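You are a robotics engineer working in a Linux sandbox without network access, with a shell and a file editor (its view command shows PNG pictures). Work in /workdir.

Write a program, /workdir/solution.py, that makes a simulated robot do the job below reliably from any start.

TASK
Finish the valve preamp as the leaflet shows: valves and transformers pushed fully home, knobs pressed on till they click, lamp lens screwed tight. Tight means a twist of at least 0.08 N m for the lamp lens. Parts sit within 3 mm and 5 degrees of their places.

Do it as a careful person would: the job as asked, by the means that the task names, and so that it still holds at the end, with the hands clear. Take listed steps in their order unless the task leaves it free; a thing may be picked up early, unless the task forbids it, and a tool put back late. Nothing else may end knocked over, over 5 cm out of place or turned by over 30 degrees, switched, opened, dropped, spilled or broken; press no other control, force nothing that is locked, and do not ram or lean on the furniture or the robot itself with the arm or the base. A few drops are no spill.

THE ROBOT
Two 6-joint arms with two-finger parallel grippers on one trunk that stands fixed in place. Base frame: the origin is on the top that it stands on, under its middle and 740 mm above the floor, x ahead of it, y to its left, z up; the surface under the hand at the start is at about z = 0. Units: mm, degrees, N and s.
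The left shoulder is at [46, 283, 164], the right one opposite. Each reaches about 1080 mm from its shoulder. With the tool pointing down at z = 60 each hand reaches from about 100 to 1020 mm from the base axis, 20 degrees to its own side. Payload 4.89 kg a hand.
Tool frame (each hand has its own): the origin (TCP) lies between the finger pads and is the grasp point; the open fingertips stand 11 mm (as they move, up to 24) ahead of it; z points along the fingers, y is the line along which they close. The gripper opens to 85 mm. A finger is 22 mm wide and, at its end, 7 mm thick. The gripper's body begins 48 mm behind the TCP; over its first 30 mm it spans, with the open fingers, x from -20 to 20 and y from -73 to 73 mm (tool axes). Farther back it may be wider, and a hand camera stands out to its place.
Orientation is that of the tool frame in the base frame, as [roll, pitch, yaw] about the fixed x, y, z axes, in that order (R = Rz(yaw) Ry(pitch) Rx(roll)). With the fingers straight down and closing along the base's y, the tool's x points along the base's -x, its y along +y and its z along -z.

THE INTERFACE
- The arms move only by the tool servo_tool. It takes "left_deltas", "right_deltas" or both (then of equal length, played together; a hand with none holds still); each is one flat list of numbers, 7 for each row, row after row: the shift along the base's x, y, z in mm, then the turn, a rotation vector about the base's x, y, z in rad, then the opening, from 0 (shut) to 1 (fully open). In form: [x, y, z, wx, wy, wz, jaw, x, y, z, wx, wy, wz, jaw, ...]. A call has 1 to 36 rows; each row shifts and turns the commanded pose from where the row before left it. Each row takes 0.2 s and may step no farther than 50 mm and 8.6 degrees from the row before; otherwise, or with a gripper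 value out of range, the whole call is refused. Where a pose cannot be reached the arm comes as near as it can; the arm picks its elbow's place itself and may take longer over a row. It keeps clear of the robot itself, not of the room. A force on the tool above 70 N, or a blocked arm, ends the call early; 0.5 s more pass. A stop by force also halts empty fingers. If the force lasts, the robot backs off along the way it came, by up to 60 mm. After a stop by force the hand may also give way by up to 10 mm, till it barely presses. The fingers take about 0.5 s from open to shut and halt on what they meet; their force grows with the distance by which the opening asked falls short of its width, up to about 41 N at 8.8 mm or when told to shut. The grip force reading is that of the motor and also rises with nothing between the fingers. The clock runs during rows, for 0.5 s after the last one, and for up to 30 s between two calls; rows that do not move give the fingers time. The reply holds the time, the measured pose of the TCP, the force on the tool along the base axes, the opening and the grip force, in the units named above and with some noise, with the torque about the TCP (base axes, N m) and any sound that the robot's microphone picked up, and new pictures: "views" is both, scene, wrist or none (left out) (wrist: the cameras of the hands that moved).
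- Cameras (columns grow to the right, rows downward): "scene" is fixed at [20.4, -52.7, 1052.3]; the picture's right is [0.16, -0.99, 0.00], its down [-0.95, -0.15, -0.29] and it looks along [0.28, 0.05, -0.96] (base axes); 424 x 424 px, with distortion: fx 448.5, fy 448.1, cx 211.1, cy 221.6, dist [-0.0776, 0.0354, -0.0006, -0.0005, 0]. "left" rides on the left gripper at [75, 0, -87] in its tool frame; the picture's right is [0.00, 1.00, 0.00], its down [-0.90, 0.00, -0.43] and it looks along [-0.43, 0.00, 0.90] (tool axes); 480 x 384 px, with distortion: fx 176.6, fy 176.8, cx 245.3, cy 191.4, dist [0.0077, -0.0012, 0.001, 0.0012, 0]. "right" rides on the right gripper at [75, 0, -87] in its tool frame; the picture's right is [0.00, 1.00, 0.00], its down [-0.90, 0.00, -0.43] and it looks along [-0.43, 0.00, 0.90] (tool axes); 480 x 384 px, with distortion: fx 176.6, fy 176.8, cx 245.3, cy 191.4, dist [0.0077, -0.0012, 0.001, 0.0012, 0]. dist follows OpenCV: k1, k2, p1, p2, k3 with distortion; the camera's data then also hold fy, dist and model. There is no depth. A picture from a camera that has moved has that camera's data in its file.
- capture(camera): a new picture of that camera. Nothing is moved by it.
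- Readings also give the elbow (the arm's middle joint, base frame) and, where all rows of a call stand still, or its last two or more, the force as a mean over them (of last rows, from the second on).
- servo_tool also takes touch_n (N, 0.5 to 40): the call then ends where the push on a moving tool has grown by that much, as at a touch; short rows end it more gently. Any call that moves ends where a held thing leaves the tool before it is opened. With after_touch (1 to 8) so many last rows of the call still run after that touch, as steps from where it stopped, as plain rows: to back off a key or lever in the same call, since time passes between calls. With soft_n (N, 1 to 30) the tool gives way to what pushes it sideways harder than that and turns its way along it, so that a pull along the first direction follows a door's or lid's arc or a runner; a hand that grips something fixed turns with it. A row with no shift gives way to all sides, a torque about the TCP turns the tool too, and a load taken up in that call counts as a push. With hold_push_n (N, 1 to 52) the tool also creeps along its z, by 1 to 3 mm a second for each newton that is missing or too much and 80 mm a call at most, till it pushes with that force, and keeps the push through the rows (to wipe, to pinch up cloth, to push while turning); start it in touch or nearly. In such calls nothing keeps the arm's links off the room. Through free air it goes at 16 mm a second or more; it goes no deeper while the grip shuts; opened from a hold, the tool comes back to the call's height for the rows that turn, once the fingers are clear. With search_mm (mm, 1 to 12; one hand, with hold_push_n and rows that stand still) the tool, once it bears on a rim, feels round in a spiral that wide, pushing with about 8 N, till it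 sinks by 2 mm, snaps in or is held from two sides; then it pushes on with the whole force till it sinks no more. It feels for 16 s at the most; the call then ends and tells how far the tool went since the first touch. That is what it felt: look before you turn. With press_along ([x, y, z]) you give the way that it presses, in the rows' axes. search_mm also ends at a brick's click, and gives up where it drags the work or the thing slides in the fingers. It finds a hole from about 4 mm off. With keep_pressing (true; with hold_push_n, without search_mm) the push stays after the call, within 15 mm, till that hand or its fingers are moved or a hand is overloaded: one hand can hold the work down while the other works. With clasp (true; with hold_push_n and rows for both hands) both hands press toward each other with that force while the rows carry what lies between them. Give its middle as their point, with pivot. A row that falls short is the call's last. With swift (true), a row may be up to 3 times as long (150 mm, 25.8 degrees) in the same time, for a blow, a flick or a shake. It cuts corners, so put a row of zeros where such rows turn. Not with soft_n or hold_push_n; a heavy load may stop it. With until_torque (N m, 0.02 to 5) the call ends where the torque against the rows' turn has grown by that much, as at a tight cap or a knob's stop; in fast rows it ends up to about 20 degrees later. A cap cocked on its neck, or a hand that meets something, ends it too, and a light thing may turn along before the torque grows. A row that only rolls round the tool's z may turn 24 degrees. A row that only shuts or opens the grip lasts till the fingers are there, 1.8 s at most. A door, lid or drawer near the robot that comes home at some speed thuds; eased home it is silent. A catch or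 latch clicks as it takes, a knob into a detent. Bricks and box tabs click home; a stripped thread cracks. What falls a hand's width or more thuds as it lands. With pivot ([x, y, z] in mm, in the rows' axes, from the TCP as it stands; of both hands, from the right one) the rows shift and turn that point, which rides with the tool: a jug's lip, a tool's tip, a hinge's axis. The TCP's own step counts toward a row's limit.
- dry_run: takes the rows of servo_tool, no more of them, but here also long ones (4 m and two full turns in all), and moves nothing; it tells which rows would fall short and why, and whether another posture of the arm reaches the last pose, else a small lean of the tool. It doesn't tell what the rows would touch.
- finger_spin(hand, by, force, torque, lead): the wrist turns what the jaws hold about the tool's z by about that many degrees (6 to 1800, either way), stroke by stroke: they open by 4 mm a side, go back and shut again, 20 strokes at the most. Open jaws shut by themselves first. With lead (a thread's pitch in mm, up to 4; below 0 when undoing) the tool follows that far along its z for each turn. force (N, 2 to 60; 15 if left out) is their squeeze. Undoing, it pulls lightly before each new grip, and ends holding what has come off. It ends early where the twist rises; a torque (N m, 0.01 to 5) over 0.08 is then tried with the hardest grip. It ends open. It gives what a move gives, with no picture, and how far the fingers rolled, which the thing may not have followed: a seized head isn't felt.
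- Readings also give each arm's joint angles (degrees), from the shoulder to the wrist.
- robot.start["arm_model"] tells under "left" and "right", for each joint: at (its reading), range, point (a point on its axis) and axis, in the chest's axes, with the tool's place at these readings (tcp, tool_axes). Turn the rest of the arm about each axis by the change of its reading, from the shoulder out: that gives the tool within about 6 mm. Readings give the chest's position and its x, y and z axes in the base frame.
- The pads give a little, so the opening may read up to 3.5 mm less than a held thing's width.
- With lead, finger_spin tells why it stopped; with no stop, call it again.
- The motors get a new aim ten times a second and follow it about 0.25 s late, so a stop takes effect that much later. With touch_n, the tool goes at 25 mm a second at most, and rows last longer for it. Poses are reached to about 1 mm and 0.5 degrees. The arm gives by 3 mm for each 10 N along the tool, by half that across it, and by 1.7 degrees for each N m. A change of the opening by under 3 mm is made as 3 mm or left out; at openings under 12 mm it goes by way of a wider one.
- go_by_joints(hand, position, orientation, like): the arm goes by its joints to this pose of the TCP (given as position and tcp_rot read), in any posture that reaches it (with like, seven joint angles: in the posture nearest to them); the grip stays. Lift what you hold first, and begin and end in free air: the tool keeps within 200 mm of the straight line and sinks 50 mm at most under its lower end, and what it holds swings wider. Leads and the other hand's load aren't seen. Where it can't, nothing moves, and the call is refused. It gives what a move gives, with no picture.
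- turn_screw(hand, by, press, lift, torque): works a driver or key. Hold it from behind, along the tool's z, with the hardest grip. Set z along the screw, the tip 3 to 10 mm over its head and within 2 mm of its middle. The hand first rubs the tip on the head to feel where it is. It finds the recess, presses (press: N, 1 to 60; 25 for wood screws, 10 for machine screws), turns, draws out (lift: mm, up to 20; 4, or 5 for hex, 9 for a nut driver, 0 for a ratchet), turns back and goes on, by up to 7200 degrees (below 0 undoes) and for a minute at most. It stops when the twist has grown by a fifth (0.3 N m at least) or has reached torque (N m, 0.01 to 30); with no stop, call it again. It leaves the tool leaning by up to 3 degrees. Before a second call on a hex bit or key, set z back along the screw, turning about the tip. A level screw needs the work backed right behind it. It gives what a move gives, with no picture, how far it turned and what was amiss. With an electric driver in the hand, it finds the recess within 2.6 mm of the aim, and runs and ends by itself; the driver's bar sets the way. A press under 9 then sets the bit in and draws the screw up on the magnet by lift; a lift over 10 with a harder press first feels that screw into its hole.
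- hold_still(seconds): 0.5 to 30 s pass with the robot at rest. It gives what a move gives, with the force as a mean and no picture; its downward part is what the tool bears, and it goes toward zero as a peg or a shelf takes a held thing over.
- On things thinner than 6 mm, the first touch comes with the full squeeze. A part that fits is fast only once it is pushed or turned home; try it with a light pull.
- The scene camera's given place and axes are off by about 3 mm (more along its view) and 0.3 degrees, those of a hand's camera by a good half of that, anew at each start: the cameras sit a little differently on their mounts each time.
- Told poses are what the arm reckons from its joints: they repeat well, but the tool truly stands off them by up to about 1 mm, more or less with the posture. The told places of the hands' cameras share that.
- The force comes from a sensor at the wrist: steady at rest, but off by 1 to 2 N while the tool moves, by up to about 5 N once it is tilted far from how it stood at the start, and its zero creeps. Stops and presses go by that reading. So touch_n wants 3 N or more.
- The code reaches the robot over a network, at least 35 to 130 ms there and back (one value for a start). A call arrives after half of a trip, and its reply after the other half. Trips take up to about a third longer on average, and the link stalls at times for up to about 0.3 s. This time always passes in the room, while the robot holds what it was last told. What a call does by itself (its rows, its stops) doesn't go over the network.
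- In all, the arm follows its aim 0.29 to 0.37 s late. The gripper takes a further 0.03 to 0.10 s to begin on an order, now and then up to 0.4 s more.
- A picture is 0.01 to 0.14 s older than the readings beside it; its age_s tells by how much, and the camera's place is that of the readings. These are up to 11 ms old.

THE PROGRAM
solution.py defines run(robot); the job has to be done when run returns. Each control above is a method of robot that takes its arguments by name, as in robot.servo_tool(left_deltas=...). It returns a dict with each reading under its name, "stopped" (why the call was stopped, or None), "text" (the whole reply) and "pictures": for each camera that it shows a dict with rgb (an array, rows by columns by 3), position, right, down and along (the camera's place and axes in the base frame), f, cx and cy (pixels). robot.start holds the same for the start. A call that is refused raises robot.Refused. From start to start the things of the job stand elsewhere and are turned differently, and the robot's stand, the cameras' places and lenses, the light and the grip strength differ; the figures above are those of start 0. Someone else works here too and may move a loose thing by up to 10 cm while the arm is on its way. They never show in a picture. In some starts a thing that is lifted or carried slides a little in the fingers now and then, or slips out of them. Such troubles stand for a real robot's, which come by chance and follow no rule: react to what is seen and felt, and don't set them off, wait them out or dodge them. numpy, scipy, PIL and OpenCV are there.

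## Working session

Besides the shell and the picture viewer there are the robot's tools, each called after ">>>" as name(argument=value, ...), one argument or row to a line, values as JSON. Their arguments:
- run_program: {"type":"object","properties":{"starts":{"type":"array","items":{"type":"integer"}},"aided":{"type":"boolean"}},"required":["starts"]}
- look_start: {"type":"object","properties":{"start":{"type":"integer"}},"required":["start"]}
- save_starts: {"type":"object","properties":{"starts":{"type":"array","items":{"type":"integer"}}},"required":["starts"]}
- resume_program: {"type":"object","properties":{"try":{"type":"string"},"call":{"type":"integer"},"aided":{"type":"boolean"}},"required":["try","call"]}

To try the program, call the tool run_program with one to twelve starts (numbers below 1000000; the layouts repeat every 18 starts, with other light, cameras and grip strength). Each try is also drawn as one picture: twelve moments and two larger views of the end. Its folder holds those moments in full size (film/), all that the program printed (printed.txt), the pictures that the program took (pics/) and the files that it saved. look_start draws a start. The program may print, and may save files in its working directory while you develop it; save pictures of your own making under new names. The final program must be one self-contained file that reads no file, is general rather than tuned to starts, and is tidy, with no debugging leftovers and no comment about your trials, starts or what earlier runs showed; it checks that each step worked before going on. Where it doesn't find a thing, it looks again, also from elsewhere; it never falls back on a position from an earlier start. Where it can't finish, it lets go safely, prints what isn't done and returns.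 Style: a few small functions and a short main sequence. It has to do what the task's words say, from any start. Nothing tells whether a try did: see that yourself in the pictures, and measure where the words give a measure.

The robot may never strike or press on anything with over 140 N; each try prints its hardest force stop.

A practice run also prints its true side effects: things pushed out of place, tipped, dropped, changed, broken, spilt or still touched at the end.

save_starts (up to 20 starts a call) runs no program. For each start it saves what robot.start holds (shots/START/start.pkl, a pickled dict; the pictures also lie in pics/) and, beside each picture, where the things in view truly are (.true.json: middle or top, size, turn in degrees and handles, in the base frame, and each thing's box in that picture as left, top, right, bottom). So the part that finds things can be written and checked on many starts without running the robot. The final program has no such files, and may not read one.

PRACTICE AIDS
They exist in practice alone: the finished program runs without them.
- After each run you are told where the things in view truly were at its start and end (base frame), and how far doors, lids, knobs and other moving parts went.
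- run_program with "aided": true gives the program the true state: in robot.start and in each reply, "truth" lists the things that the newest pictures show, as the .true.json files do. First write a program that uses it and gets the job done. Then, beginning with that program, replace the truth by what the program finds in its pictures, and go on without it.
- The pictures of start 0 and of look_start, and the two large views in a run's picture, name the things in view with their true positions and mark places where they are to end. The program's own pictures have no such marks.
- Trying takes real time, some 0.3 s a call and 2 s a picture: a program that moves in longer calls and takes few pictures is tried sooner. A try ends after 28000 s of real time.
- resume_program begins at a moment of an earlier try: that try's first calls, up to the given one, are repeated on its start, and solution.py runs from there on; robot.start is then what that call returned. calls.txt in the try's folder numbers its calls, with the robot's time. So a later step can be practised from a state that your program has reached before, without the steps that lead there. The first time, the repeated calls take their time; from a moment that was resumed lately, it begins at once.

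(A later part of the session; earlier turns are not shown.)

```bash
cd /workdir; cat src/60_plans.py src/70_world.py
```

```text
# ---------------------------------------------------------------- where a hand has room

HOVER = 45      # how far above its place a carried part waits


def fits(relief, p, R, opening, margin):
    """Whether the hand, at this pose and opening, has this much to spare."""
    points = hand_points(round(opening))
    cloud = p + points @ R.T
    return relief.headroom(cloud, margin) > 1.5 and relief.headroom(cloud[points[:, 2] < -60], 5) > 4


def room(relief, p, R, opening):
    return max(itertools.takewhile(lambda margin: fits(relief, p, R, opening, margin), (1, 2, 3, 5, 8)), default=0)


def reaches(relief, arm, p, R):
    links = arm.links(p, R)
    return links is not None and relief.headroom(links, 50) > 50 \
        and np.linalg.norm(np.r_[links, [p - 120 * R[:, 2]]][:, None] - arm.shunned, axis=-1).min() > 125


def in_free_air(relief, arm, p, R, margin=20):
    points = hand_points(round(arm.width))
    if arm.held:
        points = np.r_[points, arm.held.skin[::150]]
    cloud = p + points @ R.T
    return cloud[:, 2].min() > 38 and reaches(relief, arm, p, R) and relief.headroom(cloud, margin) > 15


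def route(relief, arm, p, R, via, height, margin):
    """The way up or down to this height, across and on to a pose, or None if it isn't clear."""
    stops = [(np.r_[arm.p[:2], height], arm.R), (np.r_[p[:2], height], R)]
    if all(in_free_air(relief, arm, *stop, margin) for stop in stops):
        if via:
            middle = np.r_[via, height]
            stops.insert(1, (middle, arm.rolled(middle, -Z, (arm.roll(*stops[0]) + arm.roll(*stops[1])) / 2)))
        poses = [pose for start, end in zip(stops, stops[1:]) for pose in arm.swing(start, end, 1.8 * margin)]
        if all(in_free_air(relief, arm, *pose, margin) for pose in poses):
            return poses[:1] * 2 + poses + poses[-1:] * 2 + [(p, R)]


def routes(relief, arm, p, R):
    """Ways to this pose: high ones, and low ones, on which the arms come less close to each other."""
    low, high = sorted((arm.p[2], p[2]))
    for margin, via in ((20, None), (20, (330, 0)), (20, (330, 200 * arm.sign)), (8, None), (8, (330, 0))):
        for heights in (np.arange(high, 450, 20), np.arange(min(low, 200), high - 10, 20)):
            yield from itertools.islice(filter(None, (route(relief, arm, p, R, via, height, margin) for height in heights)), 1)


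def leeway(p, R, twist):
    """Poses just round those through which a part is lowered to this pose and twisted there."""
    return [(p + height * Z + 8 * side, turn(Z, by) @ R) for height, by in ((HOVER, 0), (0, twist), (0, -twist)) for side in SIDES]


def aimed(arm, target, height, roll, z=-Z, sight=CAMERA_SIGHT):
    """The pose at which the hand's camera, from this far above, has the target on this line of sight."""
    p = target + height * Z
    for _ in range(4):
        R = arm.rolled(p, z, roll)
        p = target + R @ sight * height / (R[2] @ sight) - R @ CAMERA_MOUNT
    return p, R


def viewpoints(relief, arm, target, sights):
    """Poses all round from which the hand's camera sees the target from close by."""
    for roll, sight in itertools.product(range(-150, 151, 30), sights):
        for height in (170, 200, 240, 290):
            p, R = aimed(arm, target, height, roll, sight=sight)
            if in_free_air(relief, arm, p, R) and relief.headroom(np.linspace(target, p + R @ CAMERA_MOUNT, 40)[12:], 1) > 0:
                yield p, R
                break


@dataclass
class Grasp:
    """A pose of the open hand round a part. A direct one lets the part go on to its place without being put down."""
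    p: np.ndarray
    R: np.ndarray
    opening: float
    width: float
    back: float
    cost: float
    direct: bool = False

    @property
    def before(self):
        return self.p - self.back * self.R[:, 2]

    def penalty(self, part):
        """The extra cost of trying again what has failed on this part."""
        return 10 * sum(np.linalg.norm(self.p - other.p) < 15 and np.trace(self.R.T @ other.R) > 2 for other in part.balked)

    def room(self, relief):
        spare = room(relief, self.p, self.R, self.opening)
        return spare and min(spare, room(relief, (self.p + self.before) / 2, self.R, self.opening))


def side_frames(part):
    """Tool axes that point down at a lying part and close across it, both ways round."""
    down = unit(part.axis * part.axis[2] - Z)
    return [frame(down, sign * np.cross(part.axis, down)) for sign in (1, -1)]


def top_grasps(part, plain):
    kind = part.kind
    width = kind.width(kind.hold, kind.length)
    for yaw, pitch, aside, (slack, lift) in itertools.product(range(0, 360, 15), (0,) if plain else (0, 15, -15, 30, -30),
                                                              (0, 4, -4), ((14, 0), (7, 0), (10, 3))):
        R = frame(-Z, heading(yaw)) @ turn(Y, pitch)
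        p = part.at(kind.hold + lift + 6 + 5 * abs(np.sin(np.radians(pitch)))) + R @ (aside, 0, 6 - tip_reach(width))
        cost = abs(pitch) / 8 + abs(aside) / 3 + (slack < 10) + lift
        yield Grasp(p, R, width + slack, width, kind.length - kind.hold + 20, cost, pitch == lift == 0)


def side_grasps(part, plain):
    kind = part.kind
    leans = [(0, 0)] if plain else list(itertools.product((0, 15, -15, 30, -30), (0, 12, -12, 25, -25)))
    for (rank, height), upright, (pitch, roll), (slack, depth) in itertools.product(
            enumerate(kind.sides), side_frames(part), leans, ((14, 8), (7, 8), (7, 4))):
        width = kind.width(height - 11, height + 11)
        R = upright @ turn(Y, pitch) @ turn(X, roll)
        direct = 16 <= height <= kind.hold + 16 and width > 28 and -0.1 < R[:, 2] @ part.axis < 0.3
        cost = rank / 3 + abs(pitch) / 8 + abs(roll) / 10 + (slack < 10) + 2 * (depth < 8)
        yield Grasp(part.at(height) - (tip_reach(width) - depth) * R[:, 2], R, width + slack, width, 45, cost, direct)


def slanted_grasps(part, plain):
    """Grasps from which a toppled knob or lens can be set down a quarter turn nearer to upright."""
    kind = part.kind
    width = kind.width(0 if part.standing else kind.hold, kind.length)
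    frames = [frame(-Z, heading(yaw)) for yaw in range(0, 360, 30)] if part.standing else side_frames(part)
    for square, pitch, (slack, depth) in itertools.product(frames, (-30, 60, -38, 52, -1, 1), ((14, 8), (14, 6), (7, 6))):
        R, up, slant = square @ turn(Y, pitch), -np.sign(pitch) * square[:, 0], np.radians(abs(pitch))
        tips = part.position + (depth - 11 * np.sin(slant)) * square[:, 2] + (kind.hold - 11.5 + 11 * np.cos(slant)) * up
        if up @ part.axis > -0.5:
            cost = abs(pitch) / 30 + 8 * (abs(pitch) < 30) + (slack < 10) + (depth < 8)
            yield Grasp(tips - tip_reach(width) * R[:, 2], R, width + slack, width, 45, cost)


def grasps(relief, part, least, plain=False):
    """The grasps at which the fingers have at least this much to spare, best first."""
    found = []
    for grasp in (top_grasps if part.axis[2] > 0.75 else side_grasps if part.kind.pins else slanted_grasps)(part, plain):
        spare = grasp.room(relief)
        if spare >= least:
            found.append(replace(grasp, cost=grasp.cost + grasp.penalty(part) + 12 / spare))
    return sorted(found, key=lambda grasp: grasp.cost)


def straddles(part):
    """Poses at which the nearly shut fingertips bear on the back of a lying part."""
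    kind = part.kind
    for height, upright, roll, share in itertools.product(kind.sides, side_frames(part), (0, 12, -12, 25, -25), (0.6, 0.42)):
        width = kind.width(height - 11, height + 11)
        R = upright @ turn(X, roll)
        p = part.at(height) - (tip_reach(share * width) + width / 2 * np.sqrt(1 - share ** 2)) * R[:, 2]
        yield Grasp(p, R, share * width, width, 25, abs(height - 0.5 * kind.length) / 10 + abs(roll) / 10 + (share < 0.5))


def drags(relief, part, plain):
    """Ways (straddle, shift) to slide a hemmed-in part to where it can be grasped, best first."""
    found = []
    holds = [hold for hold in straddles(part) if fits(relief, hold.p, hold.R, hold.opening, 2)] if not part.standing else []
    skin = part.skin[::23]
    skin[:, 2] = np.maximum(skin[:, 2], 0) + 1.5

    def rubs(shift):
        return (np.min([relief.at(skin + shift + 2 * side) for side in SIDES], 0) > skin[:, 2]).sum()
    along = np.degrees(np.arctan2(part.axis[1], part.axis[0]))
    for bearing in np.r_[along + np.arange(0, 360, 45), np.arange(0, 360, 90)]:
        left = holds
        for distance in range(8, 260, 8):
            shift = distance * heading(bearing)
            left = [hold for hold in left if fits(relief, hold.p + shift, hold.R, hold.opening, 2)]
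            if not left or rubs(shift) > rubs(0 * shift) + 3:
                break
            if grasps(relief, part.moved(shift * (1 - 6 / distance)), 5 if plain else 3, plain):
                askew = abs(np.sin(np.radians(bearing - along)))
                found += [(hold.cost + hold.penalty(part) + distance / 20 + 2 * askew + 8 / room(relief, hold.p, hold.R, hold.opening),
                           hold, shift * min(1, 110 / distance)) for hold in left]
                break
    return [way[1:] for way in sorted(found, key=lambda way: way[0])]


def meetings(relief, giver, taker, held):
    """Poses at which the giver offers its part's top to the taker, with the hands leaning toward each other."""
    for height, x, y, bearing in itertools.product((110, 150, 200), (200, 250, 160, 320), (-30, -90, 30), (0, 20, -20)):
        across = heading(90.0 * taker.sign + bearing)
        R = frame(-Z, across) @ frame(unit(Z - held.axis), Z + held.axis).T
        p = np.array([x, y, height]) - R @ held.position
        if in_free_air(relief, giver, p, R):
            for grasp in (end_grasp(held.moved(p, R), sign * R[:, 2]) for sign in (taker.sign, -taker.sign)):
                if all(in_free_air(relief, taker, q, grasp.R) for q in (grasp.p, grasp.before)):
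                    yield (p, R), grasp


def end_grasp(part, closing):
    """The grasp that takes a part along its axis, from the top."""
    kind = part.kind
    width = kind.width(kind.hold, kind.length)
    return Grasp(part.at(kind.hold + tip_reach(width)), frame(-part.axis, closing), width + 26, width,
                 kind.length - kind.hold + 25, 0, True)


def resting(held, place, attitude):
    """The pose at which the held part, in this attitude, rests on the place."""
    R = attitude @ frame(held.axis, Y).T
    return place - R @ held.position * (1, 1, 0) - (held.skin[::45] @ R[2]).min() * Z, R


def placings(relief, arm, held, place, tilt=0, twist=0):
    """Poses, the roomiest first, at which the held part rests on the place and can be twisted this far either way."""
    found = []
    opening = held.kind.width(held.kind.hold if held.standing else 0, held.kind.length) + 9
    for yaw in range(0, 360, 15):
        poses = [resting(held, place, turn(Z, yaw + by) @ turn(Y, tilt)) for by in ((0, -twist, twist) if twist else (0,))]
        p, R = poses[0]
        if reaches(relief, arm, p, R) and reaches(relief, arm, p + 40 * Z, R) and abs(arm.roll(p, R)) + twist < 165:
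            spare = min(room(relief, *pose, opening) for pose in poses)
            sideways = abs(R[:, 2] @ arm.wrist_axes(p, R[:, 2])[0])
            if spare and sideways < 0.7:
                found.append((12 / spare + sideways + abs(arm.roll(p, R)) / 300, p, R))
    return [pose[1:] for pose in sorted(found, key=lambda pose: pose[0])]


def gripped(part, p, R):
    """The part in the frame of a tool at this pose, once the pads have centred it."""
    held = part.relative(p, R)
    return replace(held, position=held.position * (1, 0, 1), axes=frame(unit(held.axis * (1, 0, 1)), Y))


def way_out(relief, part, grasp):
    """A small shift that takes a grasped part out from under whatever it lies against."""
    skin = part.skin[::23]

    def crowding(shift):
        return (relief.widened(8).at(skin + shift) > skin[:, 2] + 20).mean() + np.linalg.norm(shift) / 1000
    shifts = [shift for shift in 12 * heading(np.arange(0.0, 360, 30)) if fits(relief, grasp.p + shift, grasp.R, grasp.width, 2)
              and (relief.at(skin + shift) < np.maximum(skin[:, 2], 0) + 3).all()]
    return min([0 * Z] + shifts, key=crowding)


def free_spots(relief):
    """Places on the table in front of the robot, the roomiest first."""
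    spots = grid(np.array([220.0, -20, 0]), (120, 220), 20).reshape(-1, 3)
    clear = sum((relief.widened(margin).at(spots) == 0) * 1.0 for margin in (35, 50, 70, 95))
    order = np.argsort(np.linalg.norm(spots - (190, -20, 0), axis=1) / 80 - clear)
    return spots[order][clear[order] > 0]


# ---------------------------------------------------------------- keeping track of the bench

DOWN = np.diag([-1.0, 1.0, -1.0])
SWEEP = [(590, 340), (590, 200), (590, 60), (425, 60), (425, 200), (425, 340), (285, 340), (285, 200), (285, 60),
         (145, 60), (145, 200), (65, 130)]      # where the camera goes, mirrored for the right arm
WORK_AREA = np.array([370.0, -20]), (350, 400)


@lru_cache(3)
def relief_of(fixed, chassis, rack, loose, fitted):
    furniture = [thing.at(tops) for thing, tops in ((chassis, CHASSIS_TOPS), (rack, RACK_TOPS)) if thing]
    return fixed.plus(*furniture, *[part.skin for part in loose], *[chassis.at(part.skin) for part in fitted])


def surroundings(stands, unknown):
    """The robot's own body, the leaflets' stands, the wall behind them, and a guess for what is still unseen."""
    x, y = np.ogrid[:Relief.SIZE[0], :Relief.SIZE[1]]
    wall = x + Relief.CORNER[0] > max([stand.position[0] + 105 for stand in stands], default=690)
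    beyond = np.abs(y + Relief.CORNER[1]) > 520
    heights = np.maximum(np.float32(1100 * wall), np.float32(np.maximum(150 * beyond, unknown)))
    return Relief(heights).plus(ROBOT_TOPS, *[stand.at(STAND_TOPS) for stand in stands])


class Bench:
    """What is known about the bench, and the looking that keeps it up to date."""

    def __init__(self, robot):
        self.robot, self.arms = robot, [Arm(robot, "right"), Arm(robot, "left")]
        for arm in self.arms:
            arm.shunned = self.partner(arm).upper_arm(*self.partner(arm).rest)
        self.fixed = surroundings([], 230)
        self.chassis = self.rack = self.deck = None
        self.loose, self.fitted = [], {}      # fitted parts are kept by seat, in the chassis's frame
        self.mapped = False                   # all parts were found once, so all else is known not to belong to the job
        self.sweep_shifts = itertools.cycle([(0, 0, 0), (-35, 30, 0), (20, -45, -20)])
        self.astray = set()                   # the kinds of which a part has been dropped or lost sight of

    def relief(self, *without):
        loose = tuple(part for part in self.loose if part not in without)
        return relief_of(self.fixed, self.chassis, self.rack, loose, tuple(self.fitted.values()))

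    def partner(self, arm):
        return self.arms[1 - self.arms.index(arm)]

    def go(self, arm, p, R, then=()):
        """Travel to a pose if there is a way to it, and on from it; tell whether there was."""
        found = routes(self.relief(), arm, p, R)
        for poses in sorted(found, key=lambda poses: poses[0][0][2] // 50) if arm.held else found:      # parts are carried low
            if arm.can_follow(poses, then):
                arm.trail.append([(arm.p, arm.R)] + poses)
                arm.follow(poses)
                return True
        return False

    def park(self, arm):
        """Go to rest; where there is no direct way, first go back along the way that the arm came."""
        while np.linalg.norm(arm.p - arm.rest[0]) > 10 and not self.go(arm, *arm.rest):
            if arm.held or not arm.trail:
                raise Setback(f"the {arm.side} arm has no way to its rest")
            poses = arm.trail.pop()
            arm.follow(poses[np.argmin([np.linalg.norm(p - arm.p) for p, _ in poses])::-1])
        arm.trail = []

    def park_both(self):
        for arm in sorted(self.arms, key=lambda arm: -arm.sign * arm.p[1])[::-1]:
            self.park(arm)

    def picture(self, arm):
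        view = View(arm, self.robot.capture(camera=arm.side)["pictures"][arm.side])
        view.hide_hand(self.partner(arm))
        if arm.held:
            view.hide(arm.held.moved(arm.p, arm.R).skin[::50])
        return view

    def look(self, arm, target, count=3, sights=(CAMERA_SIGHT,)):
        """Pictures of a place from several sides."""
        self.park(self.partner(arm))
        if arm.opening < FULL_OPENING and not arm.held:
            arm.shift(Z * next(rise for rise in range(0, 400, 20) if fits(self.relief(), arm.p + rise * Z, arm.R, FULL_OPENING, 8)))
            arm.grip(FULL_OPENING)
        poses, views = list(viewpoints(self.relief(), arm, target, sights)), []

        def merit(pose):
            sight = target - pose[0] - pose[1] @ CAMERA_MOUNT
            novelty = sum(min(angle(sight, target - view.origin), 45) ** 0.5 for view in views)
            return novelty - pose[0][2] / 150 - abs(arm.roll(*pose) - arm.roll(arm.p, arm.R)) / 500
        while poses and len(views) < count:
            poses.sort(key=merit)
            if self.go(arm, *poses.pop()):
                views.append(self.picture(arm))
        return views

    def sweep(self):
        """Pictures of the whole bench from above, each time from other places."""
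        views, shift = [], next(self.sweep_shifts)
        for arm in self.arms:
            self.park(self.partner(arm))
            for x, y in SWEEP:
                camera = np.add((x, y, 377.0), shift) * (1, arm.sign, 1)
                R = turn(Z, 130 * -arm.sign) @ DOWN if x > 500 else DOWN
                if self.go(arm, camera - R @ CAMERA_MOUNT, R):
                    if arm.opening < FULL_OPENING:
                        arm.grip(FULL_OPENING)
                    views.append(self.picture(arm))
        return views

    def calibrate_hand(self, arm):
        """Learn how this hand's camera sits; give the chassis's place as this arm reckons it."""
        self.park(self.partner(arm))
        sights = [(0, -135, -Z), (50, -45, -Z), (-50, 45, -Z), (0, 135, -Z),
                  (-30, 0, unit(0.45 * X - Z)), (30, 0, unit(-0.45 * arm.sign * Y - Z))]
        poses = [aimed(arm, self.chassis.at((20, y, DECK_TOP)), 200, roll, z) for y, roll, z in sights]
        views = [self.picture(arm) for pose in poses if self.go(arm, *pose)]
        arm.hand_eye, chassis = calibrate(views, self.chassis)
        return views, chassis

    def get_bearings(self):
        """Find the chassis and the furniture, calibrate both cameras on the sockets, and take stock."""
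        for arm in self.arms:
            if not in_free_air(self.relief(), arm, arm.p, arm.R):
                above = np.r_[arm.p[:2], max(arm.p[2], 320)]
                arm.follow([(above, arm.R), (np.minimum(above, (560, np.inf, np.inf)), arm.R)])
        views = self.sweep()
        for arm in self.arms:
            arm.table_colour = table_colour([view for view in views if view.arm is arm])
        score, chassis = find_deck(views, Placed(350 * X, 0), bare_deck(), 400)
        if score < 0.35:
            raise Setback("the chassis was not found")
        self.chassis, self.fixed = chassis, surroundings(find_stands(views), 120)
        (_, left), (close, self.chassis) = (self.calibrate_hand(arm) for arm in self.arms[::-1])
        self.arms[1].shift_reckoning(self.chassis.position - left.position)
        self.deck = fine_detail(close, grid(self.chassis.at(DECK_TOP * Z), DECK_HALF, 1, self.chassis.axes), 1)
        for view in views:
            view.place(view.arm.hand_eye)
        self.take_stock(views)

    def take_stock(self, views):
        """Find the furniture, the parts that are still loose, and whatever else is in the way."""
        self.rack = find_rack(views)
        around = self.fixed if self.mapped else surroundings(find_stands(views), 0)
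        self.loose = racked_parts(views, self.rack)
        for kind in KIT:
            if self.missing(kind) > 0:
                for part in self.candidates(kind, views, around, *WORK_AREA, 2 * self.missing(kind) + 3):
                    if self.missing(kind) > 0 and part.seen and not self.taken(kind, around).widened(3).at(part.position):
                        self.loose.append(part)
        if not self.mapped:
            self.fixed = around.plus(other_things(views, self.ground(around).plus(*[part.skin for part in self.loose])))
            self.mapped = not self.lost()

    def ground(self, fixed):
        return relief_of(fixed, self.chassis, self.rack, (), tuple(self.fitted.values()))

    def taken(self, kind, fixed):
        """Where no further part of this kind can lie. Only one that has gone astray may be on the chassis."""
        built = relief_of(fixed, self.chassis, None, (), tuple(self.fitted.values())).heights > 60 * (kind in self.astray)
        return Relief(built | (fixed.heights > 0)).plus(*[part.skin for part in self.loose])

    def candidates(self, kind, views, fixed, middle, half, count):
        """The likeliest further parts of this kind in this area, best first."""
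        ground, taken = self.ground(fixed), self.taken(kind, fixed)
        parts = [part for part in loose_parts(kind, views, ground, taken, middle, half, count) if not taken.at(part.position)]
        if kind in self.astray:
            parts = [any_way_up(part, views, ground) for part in parts]
        return sorted(parts, key=lambda part: -part.score)

    def missing(self, kind):
        return KIT[kind] - sum(part.kind is kind for part in [*self.loose, *self.fitted.values()])

    def lost(self):
        return {kind for kind in KIT if self.missing(kind) > 0}

    def survey(self):
        views = self.sweep()
        self.find_chassis(views)
        self.take_stock(views)

    def chassis_in(self, views):
        """Where these pictures show the chassis, or None."""
        for view, part in itertools.product(views, self.fitted.values()):
            view.hide(self.chassis.at(part.skin[::50]))
        deck = grid(self.chassis.at(DECK_TOP * Z), DECK_HALF, 1, self.chassis.axes)
        shown = np.max([view.sample(view.clear, deck) for view in views], 0)
        score, chassis = match_deck(views, self.chassis, self.deck * shown, 1, 6, np.arange(-2.05, 2.1, 0.1))
        if score < 0.4 and len(views) > 2:
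            score, chassis = find_deck(views, self.chassis, self.deck, 130)
        return chassis if score > 0.35 else None

    def find_chassis(self, views):
        chassis = self.chassis_in(views) if views else None
        if chassis is None:
            raise Setback("the chassis was not found")
        if chassis.gap(self.chassis) > 1.5:
            self.chassis = chassis

    def check_chassis(self, arm):
        """Glance at the chassis, and look at it from all sides if it seems to have moved."""
        middle = self.chassis.at(DECK_TOP * Z)
        views = self.look(arm, middle, 1)
        chassis = views and self.chassis_in(views)
        if not chassis or chassis.gap(self.chassis) > 2.5:
            self.find_chassis(views + self.look(arm, middle, 3))

    def inspect(self, arm, part):
        """Look closely at a loose part and its neighbours, and note how they lie."""
        views = self.look(arm, part.position, 3, SIDELONG) or self.look(self.partner(arm), part.position, 3, SIDELONG)
        self.loose.remove(part)
        if not views:
            raise Setback(f"there is no view of the {part.kind.name}")
        if np.linalg.norm(part.position - self.rack.position) < 200:
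            score, rack = settle_on_table(RACK, self.rack.position, self.rack.axes, views, 2)
            self.rack = rack if score > 0.15 else self.rack
        for k, other in enumerate(self.loose):
            if np.linalg.norm(other.position - part.position) < 110 and not other.inspected:
                fit = fit_part(other.kind, other.position, other.axes, views, 2)
                self.loose[k] = fit if fit.seen else other
        best = fit_part(part.kind, part.position, part.axes, views, 2.5)
        if part.kind in self.astray:
            best = any_way_up(best, views, self.ground(self.fixed))
        for half, count in ((16, 2), (72, 3), (144, 3)):
            best = max([best] + self.candidates(part.kind, views, self.fixed, part.position, (half, half), count), key=lambda fit: fit.score)
            if best.seen and best.score > 1.35 * part.kind.faintest:
                break
        if not best.seen:
            raise Setback(f"the {part.kind.name} is not where it was")
        moved = np.linalg.norm(best.position - part.position)
        self.loose.append(replace(best, inspected=moved < 40, doubted=part.doubted and moved < 4, balked=part.balked))
```

```bash
cd /workdir; cat src/75_ways.py src/80_work.py src/90_main.py; cat dev/log.py dev/stress_tail.py dev/sm.sh
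```

```text
# ---------------------------------------------------------------- choosing what to do

TWIST = 25      # a plug's pins meet their holes every 45 degrees, so it is twisted this far either way


@dataclass
class Way:
    """One handling of a part. Without a finisher, it is only carried, or slid by the shift, to where there is room."""
    arm: Arm
    part: Part
    grasp: Grasp
    finisher: Arm = None
    shift: np.ndarray = None


def seated(kind, seat):
    """A part that is home, in the chassis's frame."""
    return Part(kind, np.r_[(SOCKETS | POSTS)[seat], kind.home + kind.length / 2], UPRIGHT)


def can_reach(relief, arm, grasp, then=()):
    """Whether the arm gets from its rest to this grasp and on. Poses at which the robot is in its own way are remembered."""
    key = tuple(np.r_[grasp.p / 25, 4 * grasp.R.ravel()].round())
    if key in arm.barred or not all(reaches(relief, arm, p, grasp.R) for p in (grasp.p, grasp.before)):
        return False
    for poses in itertools.islice(routes(relief, arm, grasp.before, grasp.R), 2):
        if arm.can_follow(poses, [(grasp.p, grasp.R), *then]):
            arm.barred.discard(key)
            return True
        arm.barred.add(key)
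    return False


def finishers(bench, kind, seat):
    """The arms that can bring such a part home, with reach to spare if any can."""
    home = seated(kind, seat).moved(bench.chassis.position, bench.chassis.axes)
    relief, grasp = bench.relief(), end_grasp(home, Y)
    for height in (170, 80):
        arms = [arm for arm in bench.arms if any(
            can_reach(relief, arm, replace(grasp, p=p, R=R, back=height), leeway(p, R, TWIST))
            for p, R in placings(relief, arm, gripped(home, grasp.p, grasp.R), home.at(0), 0, TWIST))]
        if arms:
            return arms
    raise Setback(f"no hand reaches {seat}")


def direct_ways(bench, part, arms, least):
    """Ways to take a part straight to its seat. One that lies is passed from hand to hand to set it upright."""
    relief = bench.relief(part)
    if not part.kind.pins and np.ptp(relief.at(part.skin)) > 1:      # it may stand askew
        return
    for grasp, finisher in itertools.product(grasps(relief, part, least), arms):
        arm = finisher if part.standing else bench.partner(finisher)
        if grasp.direct and can_reach(relief, arm, grasp) \
                and (part.standing or any(meetings(relief, arm, finisher, gripped(part, grasp.p, grasp.R)))):
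            yield Way(arm, part, grasp, finisher)


def clearing_ways(bench, part, least):
    """Ways to get a part out of a tight place."""
    relief = bench.relief(part)
    for grasp, arm in itertools.product(grasps(relief, part, least), bench.arms):
        if can_reach(relief, arm, grasp):
            yield Way(arm, part, grasp)
    for plain in (True, False):
        for (hold, shift), arm in itertools.product(drags(relief, part, plain), bench.arms):
            if reaches(relief, arm, hold.p + shift, hold.R) and can_reach(relief, arm, hold):
                yield Way(arm, part, hold, shift=shift)


def blockers(bench, part):
    """The neighbours without which this part could be got at."""
    for other in bench.loose:
        if other is not part and np.linalg.norm(other.position - part.position) < 120:
            relief = bench.relief(part, other)
            if grasps(relief, part, 3) or drags(relief, part, True) or drags(relief, part, False):
                yield other


def ways(bench, kind, arms):
    """All ways to get on with a part of this kind, the safest first."""
    parts = sorted((part for part in bench.loose if part.kind is kind), key=lambda part: not part.inspected)
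    parts = [part for part in parts if bench.chassis.covers(part.position)] or parts
    for least in (3, 2, 1):
        for part in parts:
            yield from direct_ways(bench, part, arms, least)
        for part in parts:
            yield from clearing_ways(bench, part, least)
        for part in parts:
            for other in blockers(bench, part):
                yield from clearing_ways(bench, other, least)


# ---------------------------------------------------------------- handling the parts

def close_in(bench, way):
    """Bring the open hand to just short of a part and see that it is still there; give how far off it is."""
    arm, part, grasp = way.arm, way.part, way.grasp
    bench.park(bench.partner(arm))
    arm.grip(grasp.opening)
    if not bench.go(arm, grasp.before, grasp.R):
        raise Setback(f"there is no way to the {part.kind.name}")
    arm.settle(grasp.before, grasp.R)
    spread = (2, 2, 0, 0, 0, 0) if part.standing else (2, 0, 2, 0, 3, 0)
    fit = Part(part.kind, *refine(part.kind.fine, part.position, part.axes, [bench.picture(arm)], spread))
    if not part.doubted and (fit.colour < 0.1 or np.linalg.norm(fit.position - part.position) > 5):
        part.inspected, part.doubted = False, True
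        raise Setback(f"the {part.kind.name} seems to have moved")
    return fit.position - part.position


def take(arm, part, grasp):
    """Go from just short of a part to round it, and shut the fingers on it."""
    blocked = arm.feel(grasp.p, grasp.R, 6) and np.linalg.norm(arm.p - grasp.p) > 3
    if not blocked:
        arm.grip(0)
    if blocked or not -4.5 < arm.width - grasp.width < 2.5:
        arm.grip(grasp.opening)
        arm.follow([(grasp.before, grasp.R)], 15)
        part.balked += (grasp,)
        raise Mishap(part.kind, f"did not come into the {arm.side} hand")
    arm.held = gripped(part, arm.p, arm.R)


def pick_up(bench, way):
    arm, part, grasp = way.arm, way.part, way.grasp
    close_in(bench, way)
    part.inspected = False
    take(arm, part, grasp)
    bench.loose.remove(part)
    aside = arm.p + way_out(bench.relief(), part, grasp) + Z
    arm.follow([(aside, arm.R), (aside + 40 * Z, arm.R)], 8)


def slide(bench, way):
    """Press the fingertips on the back of a lying part and draw it along the table."""
    arm, part, hold = way.arm, way.part, way.grasp
    close_in(bench, way)
    part.inspected = False
    if not arm.feel(hold.p + 6 * hold.R[:, 2], hold.R, 3) or np.linalg.norm(arm.p - hold.p) > 6:
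        arm.shift(50 * Z)
        part.balked += (hold,)
        raise Mishap(part.kind, "was not under the fingertips")
    start = arm.p
    arm.press(6, arm.still(2) + arm.rows([(start + way.shift, arm.R)], 4.3, 5))
    part.position = part.position + 0.9 * (arm.p - start) * (1, 1, 0)
    bench.loose[bench.loose.index(part)] = replace(part)
    arm.shift(50 * Z, 8)


def bring_over(bench, arm, places, tilts=(0,), twist=0):
    """Carry the held part to just above the first of these places that will do; give the pose at which it rests there."""
    bench.park(bench.partner(arm))
    for tilt, place in itertools.product(tilts, places):
        for p, R in placings(bench.relief(), arm, arm.held, place, tilt, twist)[:4]:
            if bench.go(arm, p + HOVER * Z, R, leeway(p, R, twist)):
                return p, R
    raise Setback(f"the {arm.side} arm can't bring the {arm.held.kind.name} to its place")


def let_go(arm):
    part, arm.held = arm.held.moved(arm.p, arm.R), None
    arm.grip(arm.width + 10)
    return replace(part, inspected=False)


def put_down(bench, arm):
    """Set the held part on a free spot of the table: a knob or the lens as nearly upright, a plug as nearly level as can be."""
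    tilts = (90, -90, 75, -75, 60, -60, 105, -105, 120, -120, 0) if arm.held.kind.pins else (0, 90, -90, 180)
    p, R = bring_over(bench, arm, free_spots(bench.relief())[:40:4], tilts)
    arm.feel(p - 10 * Z, R, 4, step=2.5)
    bench.loose.append(let_go(arm))


def hand_over(bench, giver, taker):
    """Pass a part that is held from the side to the other hand, which takes it from the top."""
    for pose, grasp in itertools.islice(meetings(bench.relief(), giver, taker, giver.held), 0, 40, 5):
        taker.grip(grasp.opening)
        if bench.go(giver, *pose) and bench.go(taker, grasp.before - 50 * grasp.R[:, 2], grasp.R, [(grasp.p, grasp.R)]):
            break
    else:
        raise Setback("the hands can't meet")
    part = giver.held.moved(giver.p, giver.R)
    grasp = end_grasp(part, grasp.R[:, 1])
    taker.settle(grasp.before, grasp.R)
    take(taker, part, grasp)
    let_go(giver)
    giver.shift(-80 * giver.R[:, 2])


def fetch(bench, kind, seat):
    """Get a part of this kind into a hand that can take it to the seat, making room first if need be."""
    bench.park_both()
    arms = finishers(bench, kind, seat)
    for _ in range(16):
        way = next(ways(bench, kind, arms), None)
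        if way is None:
            break
        if not way.part.inspected:
            bench.inspect(way.arm, way.part)
        elif way.finisher:
            pick_up(bench, way)
            if way.finisher is not way.arm:
                hand_over(bench, way.arm, way.finisher)
            return way.finisher
        elif way.shift is None:
            pick_up(bench, way)
            put_down(bench, way.arm)
        else:
            slide(bench, way)
        bench.park_both()
    bench.loose = [part for part in bench.loose if part.kind is not kind]      # so that they are looked for afresh
    raise Setback(f"there is no way to get at a {kind.name}")


# ---------------------------------------------------------------- fitting the parts

FUNNEL = 2.9      # the radius and depth of the cone in which a plug's spigot feels its hole


def find_hole(relief, arm, p, R):
    """Dip the held part onto its seat, where the hole most likely is, until it sinks in; give the tool's height at a miss."""
    def distances(q):
        return np.linalg.norm((places - q)[:, :2], axis=1)
    places = np.array([p] + [q for q in grid(p, (8, 8), 0.5).reshape(-1, 3) if fits(relief, q + 10 * Z, R, arm.width, 1)])
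    beside = places[np.abs(distances(p) - 4).argmin()]
    arm.settle(beside + 40 * Z, R)
    if not arm.feel(beside - 5 * Z, R, 4, step=2) or arm.p[2] > p[2] + 28:
        raise Mishap(arm.held.kind, "did not come down on its seat")
    dips, top = [arm.p], arm.p[2]
    for _ in range(30 if arm.held.kind.pins else 6):
        misfit = (distances(p) / 5) ** 2 + sum((np.maximum(FUNNEL - distances(q), 0) - top + q[2]) ** 2 for q in dips)
        lifted, over = (np.r_[q[:2], top + 3] for q in (arm.p, places[misfit.argmin()]))
        arm.feel(over - 8 * Z, R, 4, step=1.6, via=(lifted, lifted, over, over))
        dips, top = dips + [arm.p], max(top, arm.p[2])
        if not arm.held.kind.pins and arm.p[2] > top - 2.1:      # a long plug would pivot in the fingers
            arm.press(8, arm.still(3), search_mm=5)
        if arm.p[2] < top - 2.1:
            return top
    raise Mishap(arm.held.kind, "did not find its seat")


def twist_in(arm, p, R, top):
    """With its spigot in the socket, twist a plug to and fro until its pins drop in."""
    for by in (TWIST, -TWIST, TWIST + 8, -TWIST - 8):
        lever = np.r_[(p + R @ arm.held.at(0) - arm.p)[:2], 0]
        arm.press(6, arm.still(1) + arm.rows([(arm.p, turn(Z, by) @ R)], 1, 2), until_torque=0.15, pivot=lever.tolist())
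        arm.press(8, arm.still(5))
        if arm.p[2] < top - 6:
            return
    raise Mishap(arm.held.kind, "did not drop into its socket")


def click_home(bench, arm, part):
    """Let go of a part that stands in its seat, and press on its top with the shut fingers until it clicks."""
    let_go(arm)
    p = part.at(part.kind.length) + tip_reach(0) * Z
    arm.back_off(p[2] + 25 - arm.p[2])
    arm.grip(0)
    for force in (32, 48):
        arm.settle(p + 15 * Z, arm.R)
        arm.feel(p - 2 * Z, arm.R, 4, step=2)
        clicked = "snap" in arm.press(force, arm.still(12))["text"]
        height = arm.p[2] - p[2]
        arm.back_off(40)
        if clicked:
            return
    if abs(height) > 2:
        bench.loose.append(part)
        raise Mishap(part.kind, "did not click home")


def free_turn(relief, arm, p, R, opening):
    """How far the open hand can roll back and forth from this pose."""
    def clear(degrees):
        rolled = R @ turn(Z, degrees)
        return fits(relief, p, rolled, opening, 2) and reaches(relief, arm, p, rolled)
    return [max(itertools.takewhile(clear, range(0, 65 * sign, 5 * sign)), key=abs, default=0) for sign in (-1, 1)]


def screw_in(bench, arm, p, R):
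    """Turn the lens down its thread, in strokes that keep the fingers clear of its neighbours, until it is tight."""
    back, forth = free_turn(bench.relief(), arm, p, R, arm.width + 11)
    start = turn(-Z, back) @ R
    find_hole(bench.relief(), arm, p + (R - start) @ arm.held.position, start)
    centre, arm.held, turned = arm.p, None, 0
    while turned < 2000:
        reply = arm.note(arm.robot.finger_spin(hand=arm.side, by=forth - back, force=20, torque=0.13, lead=1.2))
        arm.opening, turned = arm.width, turned + forth - back
        if "rose to the torque" in reply["text"] and turned > 600:      # sooner, it could only have caught on something
            return
        arm.follow([(centre - min(turned / 300, 3.5) * Z, start)])
    raise Mishap(LENS, "does not get tight")


def fit_home(bench, arm, seat):
    """Bring the held part over its seat and push or screw it home."""
    bench.check_chassis(arm)
    part = seated(arm.held.kind, seat).moved(bench.chassis.position, bench.chassis.axes)
    p, R = bring_over(bench, arm, [part.at(0)], twist=TWIST)
    if part.kind is LENS:
        screw_in(bench, arm, p, R)
    else:
        top = find_hole(bench.relief(), arm, p, R)
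        if part.kind.pins:
            twist_in(arm, p, R, top)
        else:
            arm.press(8, arm.still(8))
        click_home(bench, arm, part)
    bench.fitted[seat] = seated(part.kind, seat)


def recover(bench):
    """Empty the hands safely, and look for whatever has been lost."""
    for arm in bench.arms:
        if arm.held:
            put_down(bench, arm)
    if bench.lost():
        bench.astray |= bench.lost()
        bench.survey()


# ---------------------------------------------------------------- the job

LEAFLET = [(TALL, "RECTIFIER"), (SHORT, "DRIVER"), (SHORT, "OUTPUT"), (METAL, "GAIN A"), (METAL, "GAIN B"),
           (RED, "MIC IN"), (BLUE, "LINE OUT"), (KNOB, "first shaft"), (KNOB, "second shaft"), (KNOB, "third shaft"),
           (LENS, "POWER")]


def persist(bench, step, tries=10):
    """Do a step; after a setback, put things in order and try again."""
    for attempt in range(tries):
        try:
            if attempt and bench.rack:
                recover(bench)
            return step()
        except (Setback, bench.robot.Refused) as why:
            print(f"Setback: {why}")
            if isinstance(why, Mishap):
                bench.astray.add(why.kind)
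    raise Setback("too many setbacks")


def run(robot):
    bench = Bench(robot)
    try:
        persist(bench, bench.get_bearings, 2)
        for kind, seat in LEAFLET:
            persist(bench, lambda: fit_home(bench, fetch(bench, kind, seat), seat))
    except Setback:
        print("Not done:", ", ".join(f"{kind.name} ({seat})" for kind, seat in LEAFLET if seat not in bench.fitted))
    for arm in bench.arms:
        with suppress(Setback, robot.Refused):
            if arm.held:
                put_down(bench, arm)
    with suppress(Setback, robot.Refused):
        bench.park_both()
import time, gzip, traceback, resource
LOG=open('log.txt','w'); DRY=open('dry.txt','w'); T0=time.time(); NOW={'t':0,'n':0,'truth':[],'pics':[]}
def L(*a): print('%4d %4d'%(NOW['n'],NOW['t']),*a,file=LOG,flush=True)
def v(x,d=1): return '('+' '.join(f'{a:.{d}f}' for a in np.ravel(x))+')'
def tru(part):
    c=[t for t in NOW['truth'] if t.get('centre') and t['name'].split()[-1] in ('valve','module','knob','lens')]
    if not c: return ''
    t=min(c,key=lambda t:np.linalg.norm(part.position-t['centre'])); return f"err{v(part.position-t['centre'])} tilt{t.get('tilt')}"
def foot(sd,r):
    a=BENCH[0].arms[sd=='left']
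    return (r[sd+'_position']+a.offset+a.R@a.held.at(0))[2]-BENCH[0].chassis.position[2] if a.held else 0
class Spy:
    def __init__(s,r): s.r=r; s.start=r.start; s.Refused=r.Refused
    def __getattr__(s,k):
        def f(**kw):
            r=getattr(s.r,k)(**kw); NOW['n']+=1; NOW['t']=r.get('time_s',NOW['t'])
            if k=='capture': NOW['truth']=r.get('truth',[])
            extra=[l for l in r['text'].split('\n') if not l.startswith(('left','right','chest','time_s','stops so far','hardest press'))]
            if k=='dry_run':
                bad='every row is in reach' not in r['text']; NOW['dry']=NOW.get('dry',0)+bad
                if bad: print(NOW['n'],r['text'][:150].replace('\n',' '),file=DRY,flush=True)
            elif NOW.get('dips') is not None and 'touch_n' in kw: NOW['dips'].append(r[list(kw)[0].split('_')[0]+'_position'][2]-NOW['p'][2])
            elif k!='capture' and (extra or 'hold_push_n' in kw):
                sd=kw.get('hand') or list(kw)[0].split('_')[0]
                L('  ',sd[0],v(r[sd+'_position']),'F',v(r[sd+'_contact_force']),'w',r[sd+'_width'],'P%s'%kw.get('hold_push_n',''),('foot %.1f'%foot(sd,r)),' / '.join(extra).replace("; the commanded pose now lies on the row's line, as far along as the tool got",'').replace('the force on the tool changed by as much as was asked','touch').replace('; the commanded pose is now the measured one','')[:230])
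            return r
        return f
def wrap(owner,name,pre=None,post=None):
    f=owner[name] if isinstance(owner,dict) else getattr(owner,name)
    def g(*a,**k):
        if pre: pre(*a,**k)
        r=f(*a,**k)
        if post: post(r,*a,**k)
        return r
    owner.__setitem__(name,g) if isinstance(owner,dict) else setattr(owner,name,g)
G=globals()
def state(b):
    P=lambda p:(p.kind.name,p.position,p.axes,p.colour,p.edge)
    return dict(chassis=(b.chassis.position,b.chassis.yaw),rack=(b.rack.position,b.rack.yaw),fixed=b.fixed.heights.astype(np.float16),deck=b.deck,
        loose=[P(p) for p in b.loose],fitted={},arms={a.side:(a.hand_eye,a.offset,a.table_colour) for a in b.arms})
def p_(p): return f"{p.kind.name[:5]}{v(p.position,0)} ax{v(p.axis,2)} c{p.colour:.2f} e{p.edge:.2f}"
def stock(r,b,views):
    L('stock chassis',v(b.chassis.position),round(b.chassis.yaw,2),'rack',v(b.rack.position),'off',v(b.arms[1].offset),len(b.loose),'; '.join(p.kind.name[:3]+v(p.position,0) for p in b.loose))
    pickle.dump(state(b),gzip.open('state.pkl.gz','wb'))
wrap(Bench,'take_stock',post=stock)
wrap(Bench,'inspect',post=lambda r,b,a,p:L('inspect',a.side[0],p_(b.loose[-1]),'moved',v(b.loose[-1].position-p.position),tru(b.loose[-1])))
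_vi=View.__init__
def vi(s,arm,pic):
    _vi(s,arm,pic)
    if arm.table_colour is not None and SAVE:
        s.n=NOW['n']; o=BENCH[0].partner(arm)
        pickle.dump(dict(pic,rgb=cv2.imencode('.png',pic['rgb'])[1],p=arm.p-arm.offset,R=arm.R,width=arm.width,side=arm.side,other=(o.p,o.R,o.width),truth=NOW['truth'],
            held=[h and (h.kind.name,h.position,h.axes) for h in (arm.held,o.held)],fitted=len(BENCH[0].fitted)),open(f"v{NOW['n']:04d}.pkl",'wb'))
View.__init__=vi; BENCH=[]; SAVE=True
wrap(Bench,'__init__',post=lambda r,b,robot:BENCH.append(b))
def way_(b,w):
    g=w.grasp; L('WAY',w.arm.side[0],p_(w.part),f"room{g.room(b.relief(w.part))} lean{angle(g.R[:,2],-Z):.0f} at{(g.p-w.part.at(0))@w.part.axis:.0f} open{g.opening:.0f}",'fin '+w.finisher.side[0] if w.finisher else 'carry' if w.shift is None else 'slide'+v(w.shift,0))
wrap(G,'close_in',pre=way_,post=lambda r,b,w:L(' last look',v(r),'c%.2f e%.2f'%NOW['fit'][2:],tru(w.part)))
wrap(G,'refine',post=lambda r,*a,**k:NOW.update(fit=r))
wrap(G,'take',post=lambda r,a,p,g:L(' take',a.side[0],'w',a.width,'of',round(g.width,1),'miss',v(a.p-g.p),'F',v(a.force),'held',v(a.held.position),v(a.held.axis,2)))
def fh0(rel,a,p,R):
    BENCH[0].picture(a); NOW['dips']=[]; NOW['p']=p; L(' seat',a.side[0],'roll %d'%a.roll(p,R),'w',a.width,tru(a.held.moved(a.p,a.R)))
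def fh1(r,rel,a,p,R): L(' hole at',v(a.p-p),'tool',v((a.p-p)@R),'dips',len(NOW['dips']),v(NOW['dips'][-9:])); NOW['dips']=None
wrap(G,'find_hole',pre=fh0,post=fh1)
wrap(G,'put_down',post=lambda r,b,a:L(' put down',p_(b.loose[-1])))
wrap(G,'match_deck',post=lambda r,*a:NOW.update(deck=r[0]))
wrap(Bench,'chassis_in',post=lambda r,b,views:L(' chassis',len(views),'score %.2f'%NOW['deck'],r and (v(r.position-b.chassis.position),'gap %.1f'%r.gap(b.chassis))))
wrap(G,'fit_home',post=lambda r,b,a,s:L(' HOME',''))
wrap(G,'fetch',pre=lambda b,k,s:L('=====',k.name,s,'real %d'%(time.time()-T0),'dry',NOW.get('dry'),'MB',resource.getrusage(resource.RUSAGE_SELF).ru_maxrss//1024,'cpu %d'%time.process_time()))
wrap(G,'any_way_up',post=lambda r,p,v_,g:None if p.kind.pins else L(' any way',p_(r)))
wrap(G,'recover',pre=lambda b:L('RECOVER'))
_si=Setback.__init__
def si(s,m): _si(s,m); L('!!! SETBACK',m,v(NOW['dips']) if NOW.get('dips') else ''); NOW['dips']=None
Setback.__init__=si
_run=run
def run(robot):
    try: _run(Spy(robot))
    except Exception: L(traceback.format_exc()); raise
    L('end real %d'%(time.time()-T0))

_follow=Arm.follow; RND=[]
def follow(s,poses,step=45):
    if not RND: RND.append(np.random.default_rng(int(abs(s.robot.start['left_position'][0])*1000+abs(s.robot.start['right_position'][2])*7)))
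    if s.held and BENCH[0].partner(s).held is None and not NOW.get('in_put') and RND[0].random()<(0.07 if s.held.kind.pins else 0.25):
        rows=s.rows(poses,min(step,20),5); k=int(RND[0].integers(len(rows)))+1; kind=s.held.kind; h=s.held; s.held=None; w=s.width
        rows=rows[:k]+[np.r_[r[:6],(w+12)/85] for r in rows[k:k+2] or s.still(1)]
        for f in range(0,len(rows),36): s.servo(rows[f:f+36])
        s.opening=w+12; L('INJECTED DROP',kind.name,v(h.moved(s.p,s.R).position,0),v(h.moved(s.p,s.R).axis,2)); s.grip(w+12); s.grip(0)
        raise Mishap(kind,'was dropped on purpose')
    return _follow(s,poses,step)
Arm.follow=follow
#!/bin/bash
# compact log: sm.sh run_folder [from_call] [to_call]
awk -v a=${2:-0} -v b=${3:-99999} '$1>=a && $1<=b' /workdir/runs/$1/log.txt | grep -v -E "P32 .*snap|P6 foot|fingers rolled: 1[0-9][0-9]|w 0.0 P foot 0.0 stopped in row 1[01] |  chassis 1 score 0.[5-9]" | sed -e 's/ glass valve//; s/ax(0.00 0.00 1.00)//; s/ax(-0.00 0.00 1.00)//; s/ax(0.00 -0.00 1.00)//' | cut -c1-${W:-170}
```

```bash
cd /workdir; dev/sm.sh 037_start50 | tail -70; ls runs/037_start50 | head -20; cat runs/037_start50/printed.txt
```

```text
 390  808 RECOVER
 390  808 ===== metal valve GAIN A real 906 dry 2 MB 321 cpu 73
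 413  844 inspect l metal(149 -56 15) ax(0.66 -0.73 -0.14) c0.59 e0.50 moved (-0.8 0.5 1.5) err(0.6 2.2 0.2) tilt95
 417  862 WAY l metal(149 -56 15) ax(0.66 -0.73 -0.14) c0.59 e0.50 room8 lean8 at25 open46 fin r
 426  885  last look (0.1 -0.3 -0.0) c0.54 e0.41 err(0.6 2.2 0.2) tilt95
 429  891  take l w 31.7 of 31.6 miss (-0.9 -0.0 0.8) F (0.4 0.0 0.4) held (-8.7 0.0 16.3) (-1.00 0.00 -0.00)
 442  919  take r w 25.5 of 25.4 miss (-0.4 -1.1 0.2) F (0.9 -1.1 1.6) held (-0.8 0.0 31.8) (-0.00 -0.00 -1.00)
 454  949  seat r roll 41 w 25.5 err(1.4 1.1 -1.7) tilt1
 459  961  hole at (0.6 0.5 8.4) tool (-0.8 0.3 -8.4) dips 2 (11.3 8.4)
 461  967    r (342.7 241.6 102.1) F (-0.9 -0.9 7.2) w 25.5 P8 foot 36.8 
 472  985  HOME 
 472  985 ===== metal valve GAIN B real 1050 dry 7 MB 321 cpu 79
 489 1009 inspect r metal(466 -280 20) ax(-0.24 0.20 0.95) c0.42 e0.38 moved (-0.4 0.3 -0.2) err(95.3 -74.7 9.9) tilt0
 492 1019 WAY r metal(466 -280 20) ax(-0.24 0.20 0.95) c0.42 e0.38 room8 lean0 at63 open39 fin r
 500 1032  last look (-2.7 6.9 -2.1) c0.34 e0.36 err(95.3 -74.7 9.9) tilt0
 506 1042 !!! SETBACK the metal valve did not come into the right hand 
 506 1042 RECOVER
 506 1042 ===== metal valve GAIN B real 1098 dry 7 MB 321 cpu 84
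 523 1064 inspect r metal(467 -280 20) ax(-0.24 0.20 0.95) c0.42 e0.37 moved (0.3 -0.4 0.2) err(95.6 -75.1 10.0) tilt0
 526 1074 WAY r metal(467 -280 20) ax(-0.24 0.20 0.95) c0.42 e0.37 room8 lean0 at63 open39 fin r
 534 1086  last look (1.8 0.0 0.4) c0.37 e0.40 err(95.6 -75.1 10.0) tilt0
 540 1096 !!! SETBACK the metal valve did not come into the right hand 
 540 1096 RECOVER
 540 1096 ===== metal valve GAIN B real 1140 dry 7 MB 321 cpu 89
 557 1121 inspect r metal(467 -280 20) ax(-0.24 0.20 0.95) c0.42 e0.38 moved (-0.1 0.4 -0.1) err(95.5 -74.7 9.9) tilt0
 560 1131 WAY r metal(467 -280 20) ax(-0.24 0.20 0.95) c0.42 e0.38 room8 lean0 at63 open39 fin r
 568 1144  last look (1.2 -2.9 0.9) c0.47 e0.36 err(95.5 -74.7 9.9) tilt0
 574 1154 !!! SETBACK the metal valve did not come into the right hand 
 574 1154 RECOVER
 574 1154 ===== metal valve GAIN B real 1186 dry 7 MB 321 cpu 94
 591 1181 inspect r metal(466 -280 20) ax(-0.24 0.20 0.95) c0.42 e0.38 moved (-0.0 -0.2 0.0) err(95.5 -74.9 9.9) tilt0
 594 1191 WAY r metal(466 -280 20) ax(-0.24 0.20 0.95) c0.42 e0.38 room8 lean0 at63 open39 fin r
 601 1204  last look (6.0 -1.1 1.8) c0.50 e0.35 err(95.5 -74.9 9.9) tilt0
 607 1214 !!! SETBACK the metal valve did not come into the right hand 
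 607 1214 RECOVER
 607 1214 ===== metal valve GAIN B real 1234 dry 7 MB 321 cpu 99
 627 1256 inspect l metal(470 -281 21) ax(-0.24 0.20 0.95) c0.48 e0.38 moved (3.8 -1.0 1.2) err(99.3 -75.9 11.1) tilt0
 632 1278 WAY r metal(470 -281 21) ax(-0.24 0.20 0.95) c0.48 e0.38 room8 lean0 at63 open39 fin r
 640 1292 !!! SETBACK the metal valve seems to have moved 
 640 1292 RECOVER
 640 1292 ===== metal valve GAIN B real 1292 dry 7 MB 321 cpu 104
 657 1316 inspect r metal(478 -274 22) ax(-0.24 0.20 0.95) c0.44 e0.39 moved (7.9 6.7 0.6) err(107.2 -69.2 11.7) tilt0
 660 1326 WAY r metal(478 -274 22) ax(-0.24 0.20 0.95) c0.44 e0.39 room8 lean0 at63 open39 fin r
 669 1346  last look (0.3 -1.2 0.3) c0.49 e0.36 err(107.2 -69.2 11.7) tilt0
 675 1356 !!! SETBACK the metal valve did not come into the right hand 
 675 1356 RECOVER
 675 1356 ===== metal valve GAIN B real 1342 dry 7 MB 321 cpu 109
 693 1389 inspect r metal(478 -275 22) ax(-0.24 0.20 0.95) c0.46 e0.38 moved (-0.7 -1.2 0.1) err(106.6 -70.3 11.8) tilt0
 696 1399 WAY r metal(478 -275 22) ax(-0.24 0.20 0.95) c0.46 e0.38 room8 lean0 at62 open39 fin r
 704 1410 !!! SETBACK the metal valve seems to have moved 
 704 1410 RECOVER
 704 1410 ===== metal valve GAIN B real 1383 dry 7 MB 321 cpu 114
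 721 1435 inspect r metal(477 -276 22) ax(-0.24 0.20 0.95) c0.46 e0.38 moved (-0.2 -0.3 0.0) err(106.3 -70.6 11.8) tilt0
 724 1445 WAY r metal(477 -276 22) ax(-0.24 0.20 0.95) c0.46 e0.38 room8 lean0 at62 open39 fin r
 732 1457  last look (-5.3 -5.1 -0.3) c0.36 e0.39 err(106.3 -70.6 11.8) tilt0
 738 1467 !!! SETBACK the metal valve did not come into the right hand 
 738 1467 RECOVER
 738 1467 ===== metal valve GAIN B real 1425 dry 7 MB 321 cpu 119
 755 1492 inspect r metal(477 -276 22) ax(-0.24 0.20 0.95) c0.46 e0.38 moved (0.1 0.0 0.0) err(106.4 -70.6 11.8) tilt0
 758 1501 WAY r metal(477 -276 22) ax(-0.24 0.20 0.95) c0.46 e0.38 room8 lean0 at63 open39 fin r
 766 1514  last look (-3.3 -6.2 0.5) c0.50 e0.37 err(106.4 -70.6 11.8) tilt0
 772 1524 !!! SETBACK the metal valve did not come into the right hand 
 772 1524 RECOVER
 772 1524 ===== metal valve GAIN B real 1467 dry 7 MB 321 cpu 123
 789 1551 inspect r metal(477 -276 22) ax(-0.24 0.20 0.95) c0.46 e0.38 moved (-0.1 0.0 -0.0) err(106.3 -70.6 11.8) tilt0
 792 1560 WAY r metal(477 -276 22) ax(-0.24 0.20 0.95) c0.46 e0.38 room8 lean0 at63 open39 fin r
 800 1574  last look (0.5 -0.4 0.2) c0.48 e0.35 err(106.3 -70.6 11.8) tilt0
 806 1584 !!! SETBACK the metal valve did not come into the right hand 
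 806 1584 !!! SETBACK too many setbacks 
 808 1590 end real 1516
calls.txt
dry.txt
film
film.png
log.txt
pics
printed.txt
solution.py
state.pkl.gz
v0081.pkl
v0084.pkl
v0087.pkl
v0090.pkl
v0093.pkl
v0096.pkl
v0103.pkl
v0106.pkl
v0109.pkl
v0112.pkl
v0115.pkl
Setback: the metal valve seems to have moved
Setback: the metal valve did not come into the right hand
Setback: the metal valve did not come into the right hand
Setback: the metal valve did not come into the right hand
Setback: the metal valve did not come into the right hand
Setback: the metal valve seems to have moved
Setback: the metal valve did not come into the right hand
Setback: the metal valve seems to have moved
Setback: the metal valve did not come into the right hand
Setback: the metal valve did not come into the right hand
Setback: the metal valve did not come into the right hand
Not done: metal valve (GAIN B), red transformer (MIC IN), blue transformer (LINE OUT), knob (first shaft), knob (second shaft), knob (third shaft), lamp lens (POWER)
```

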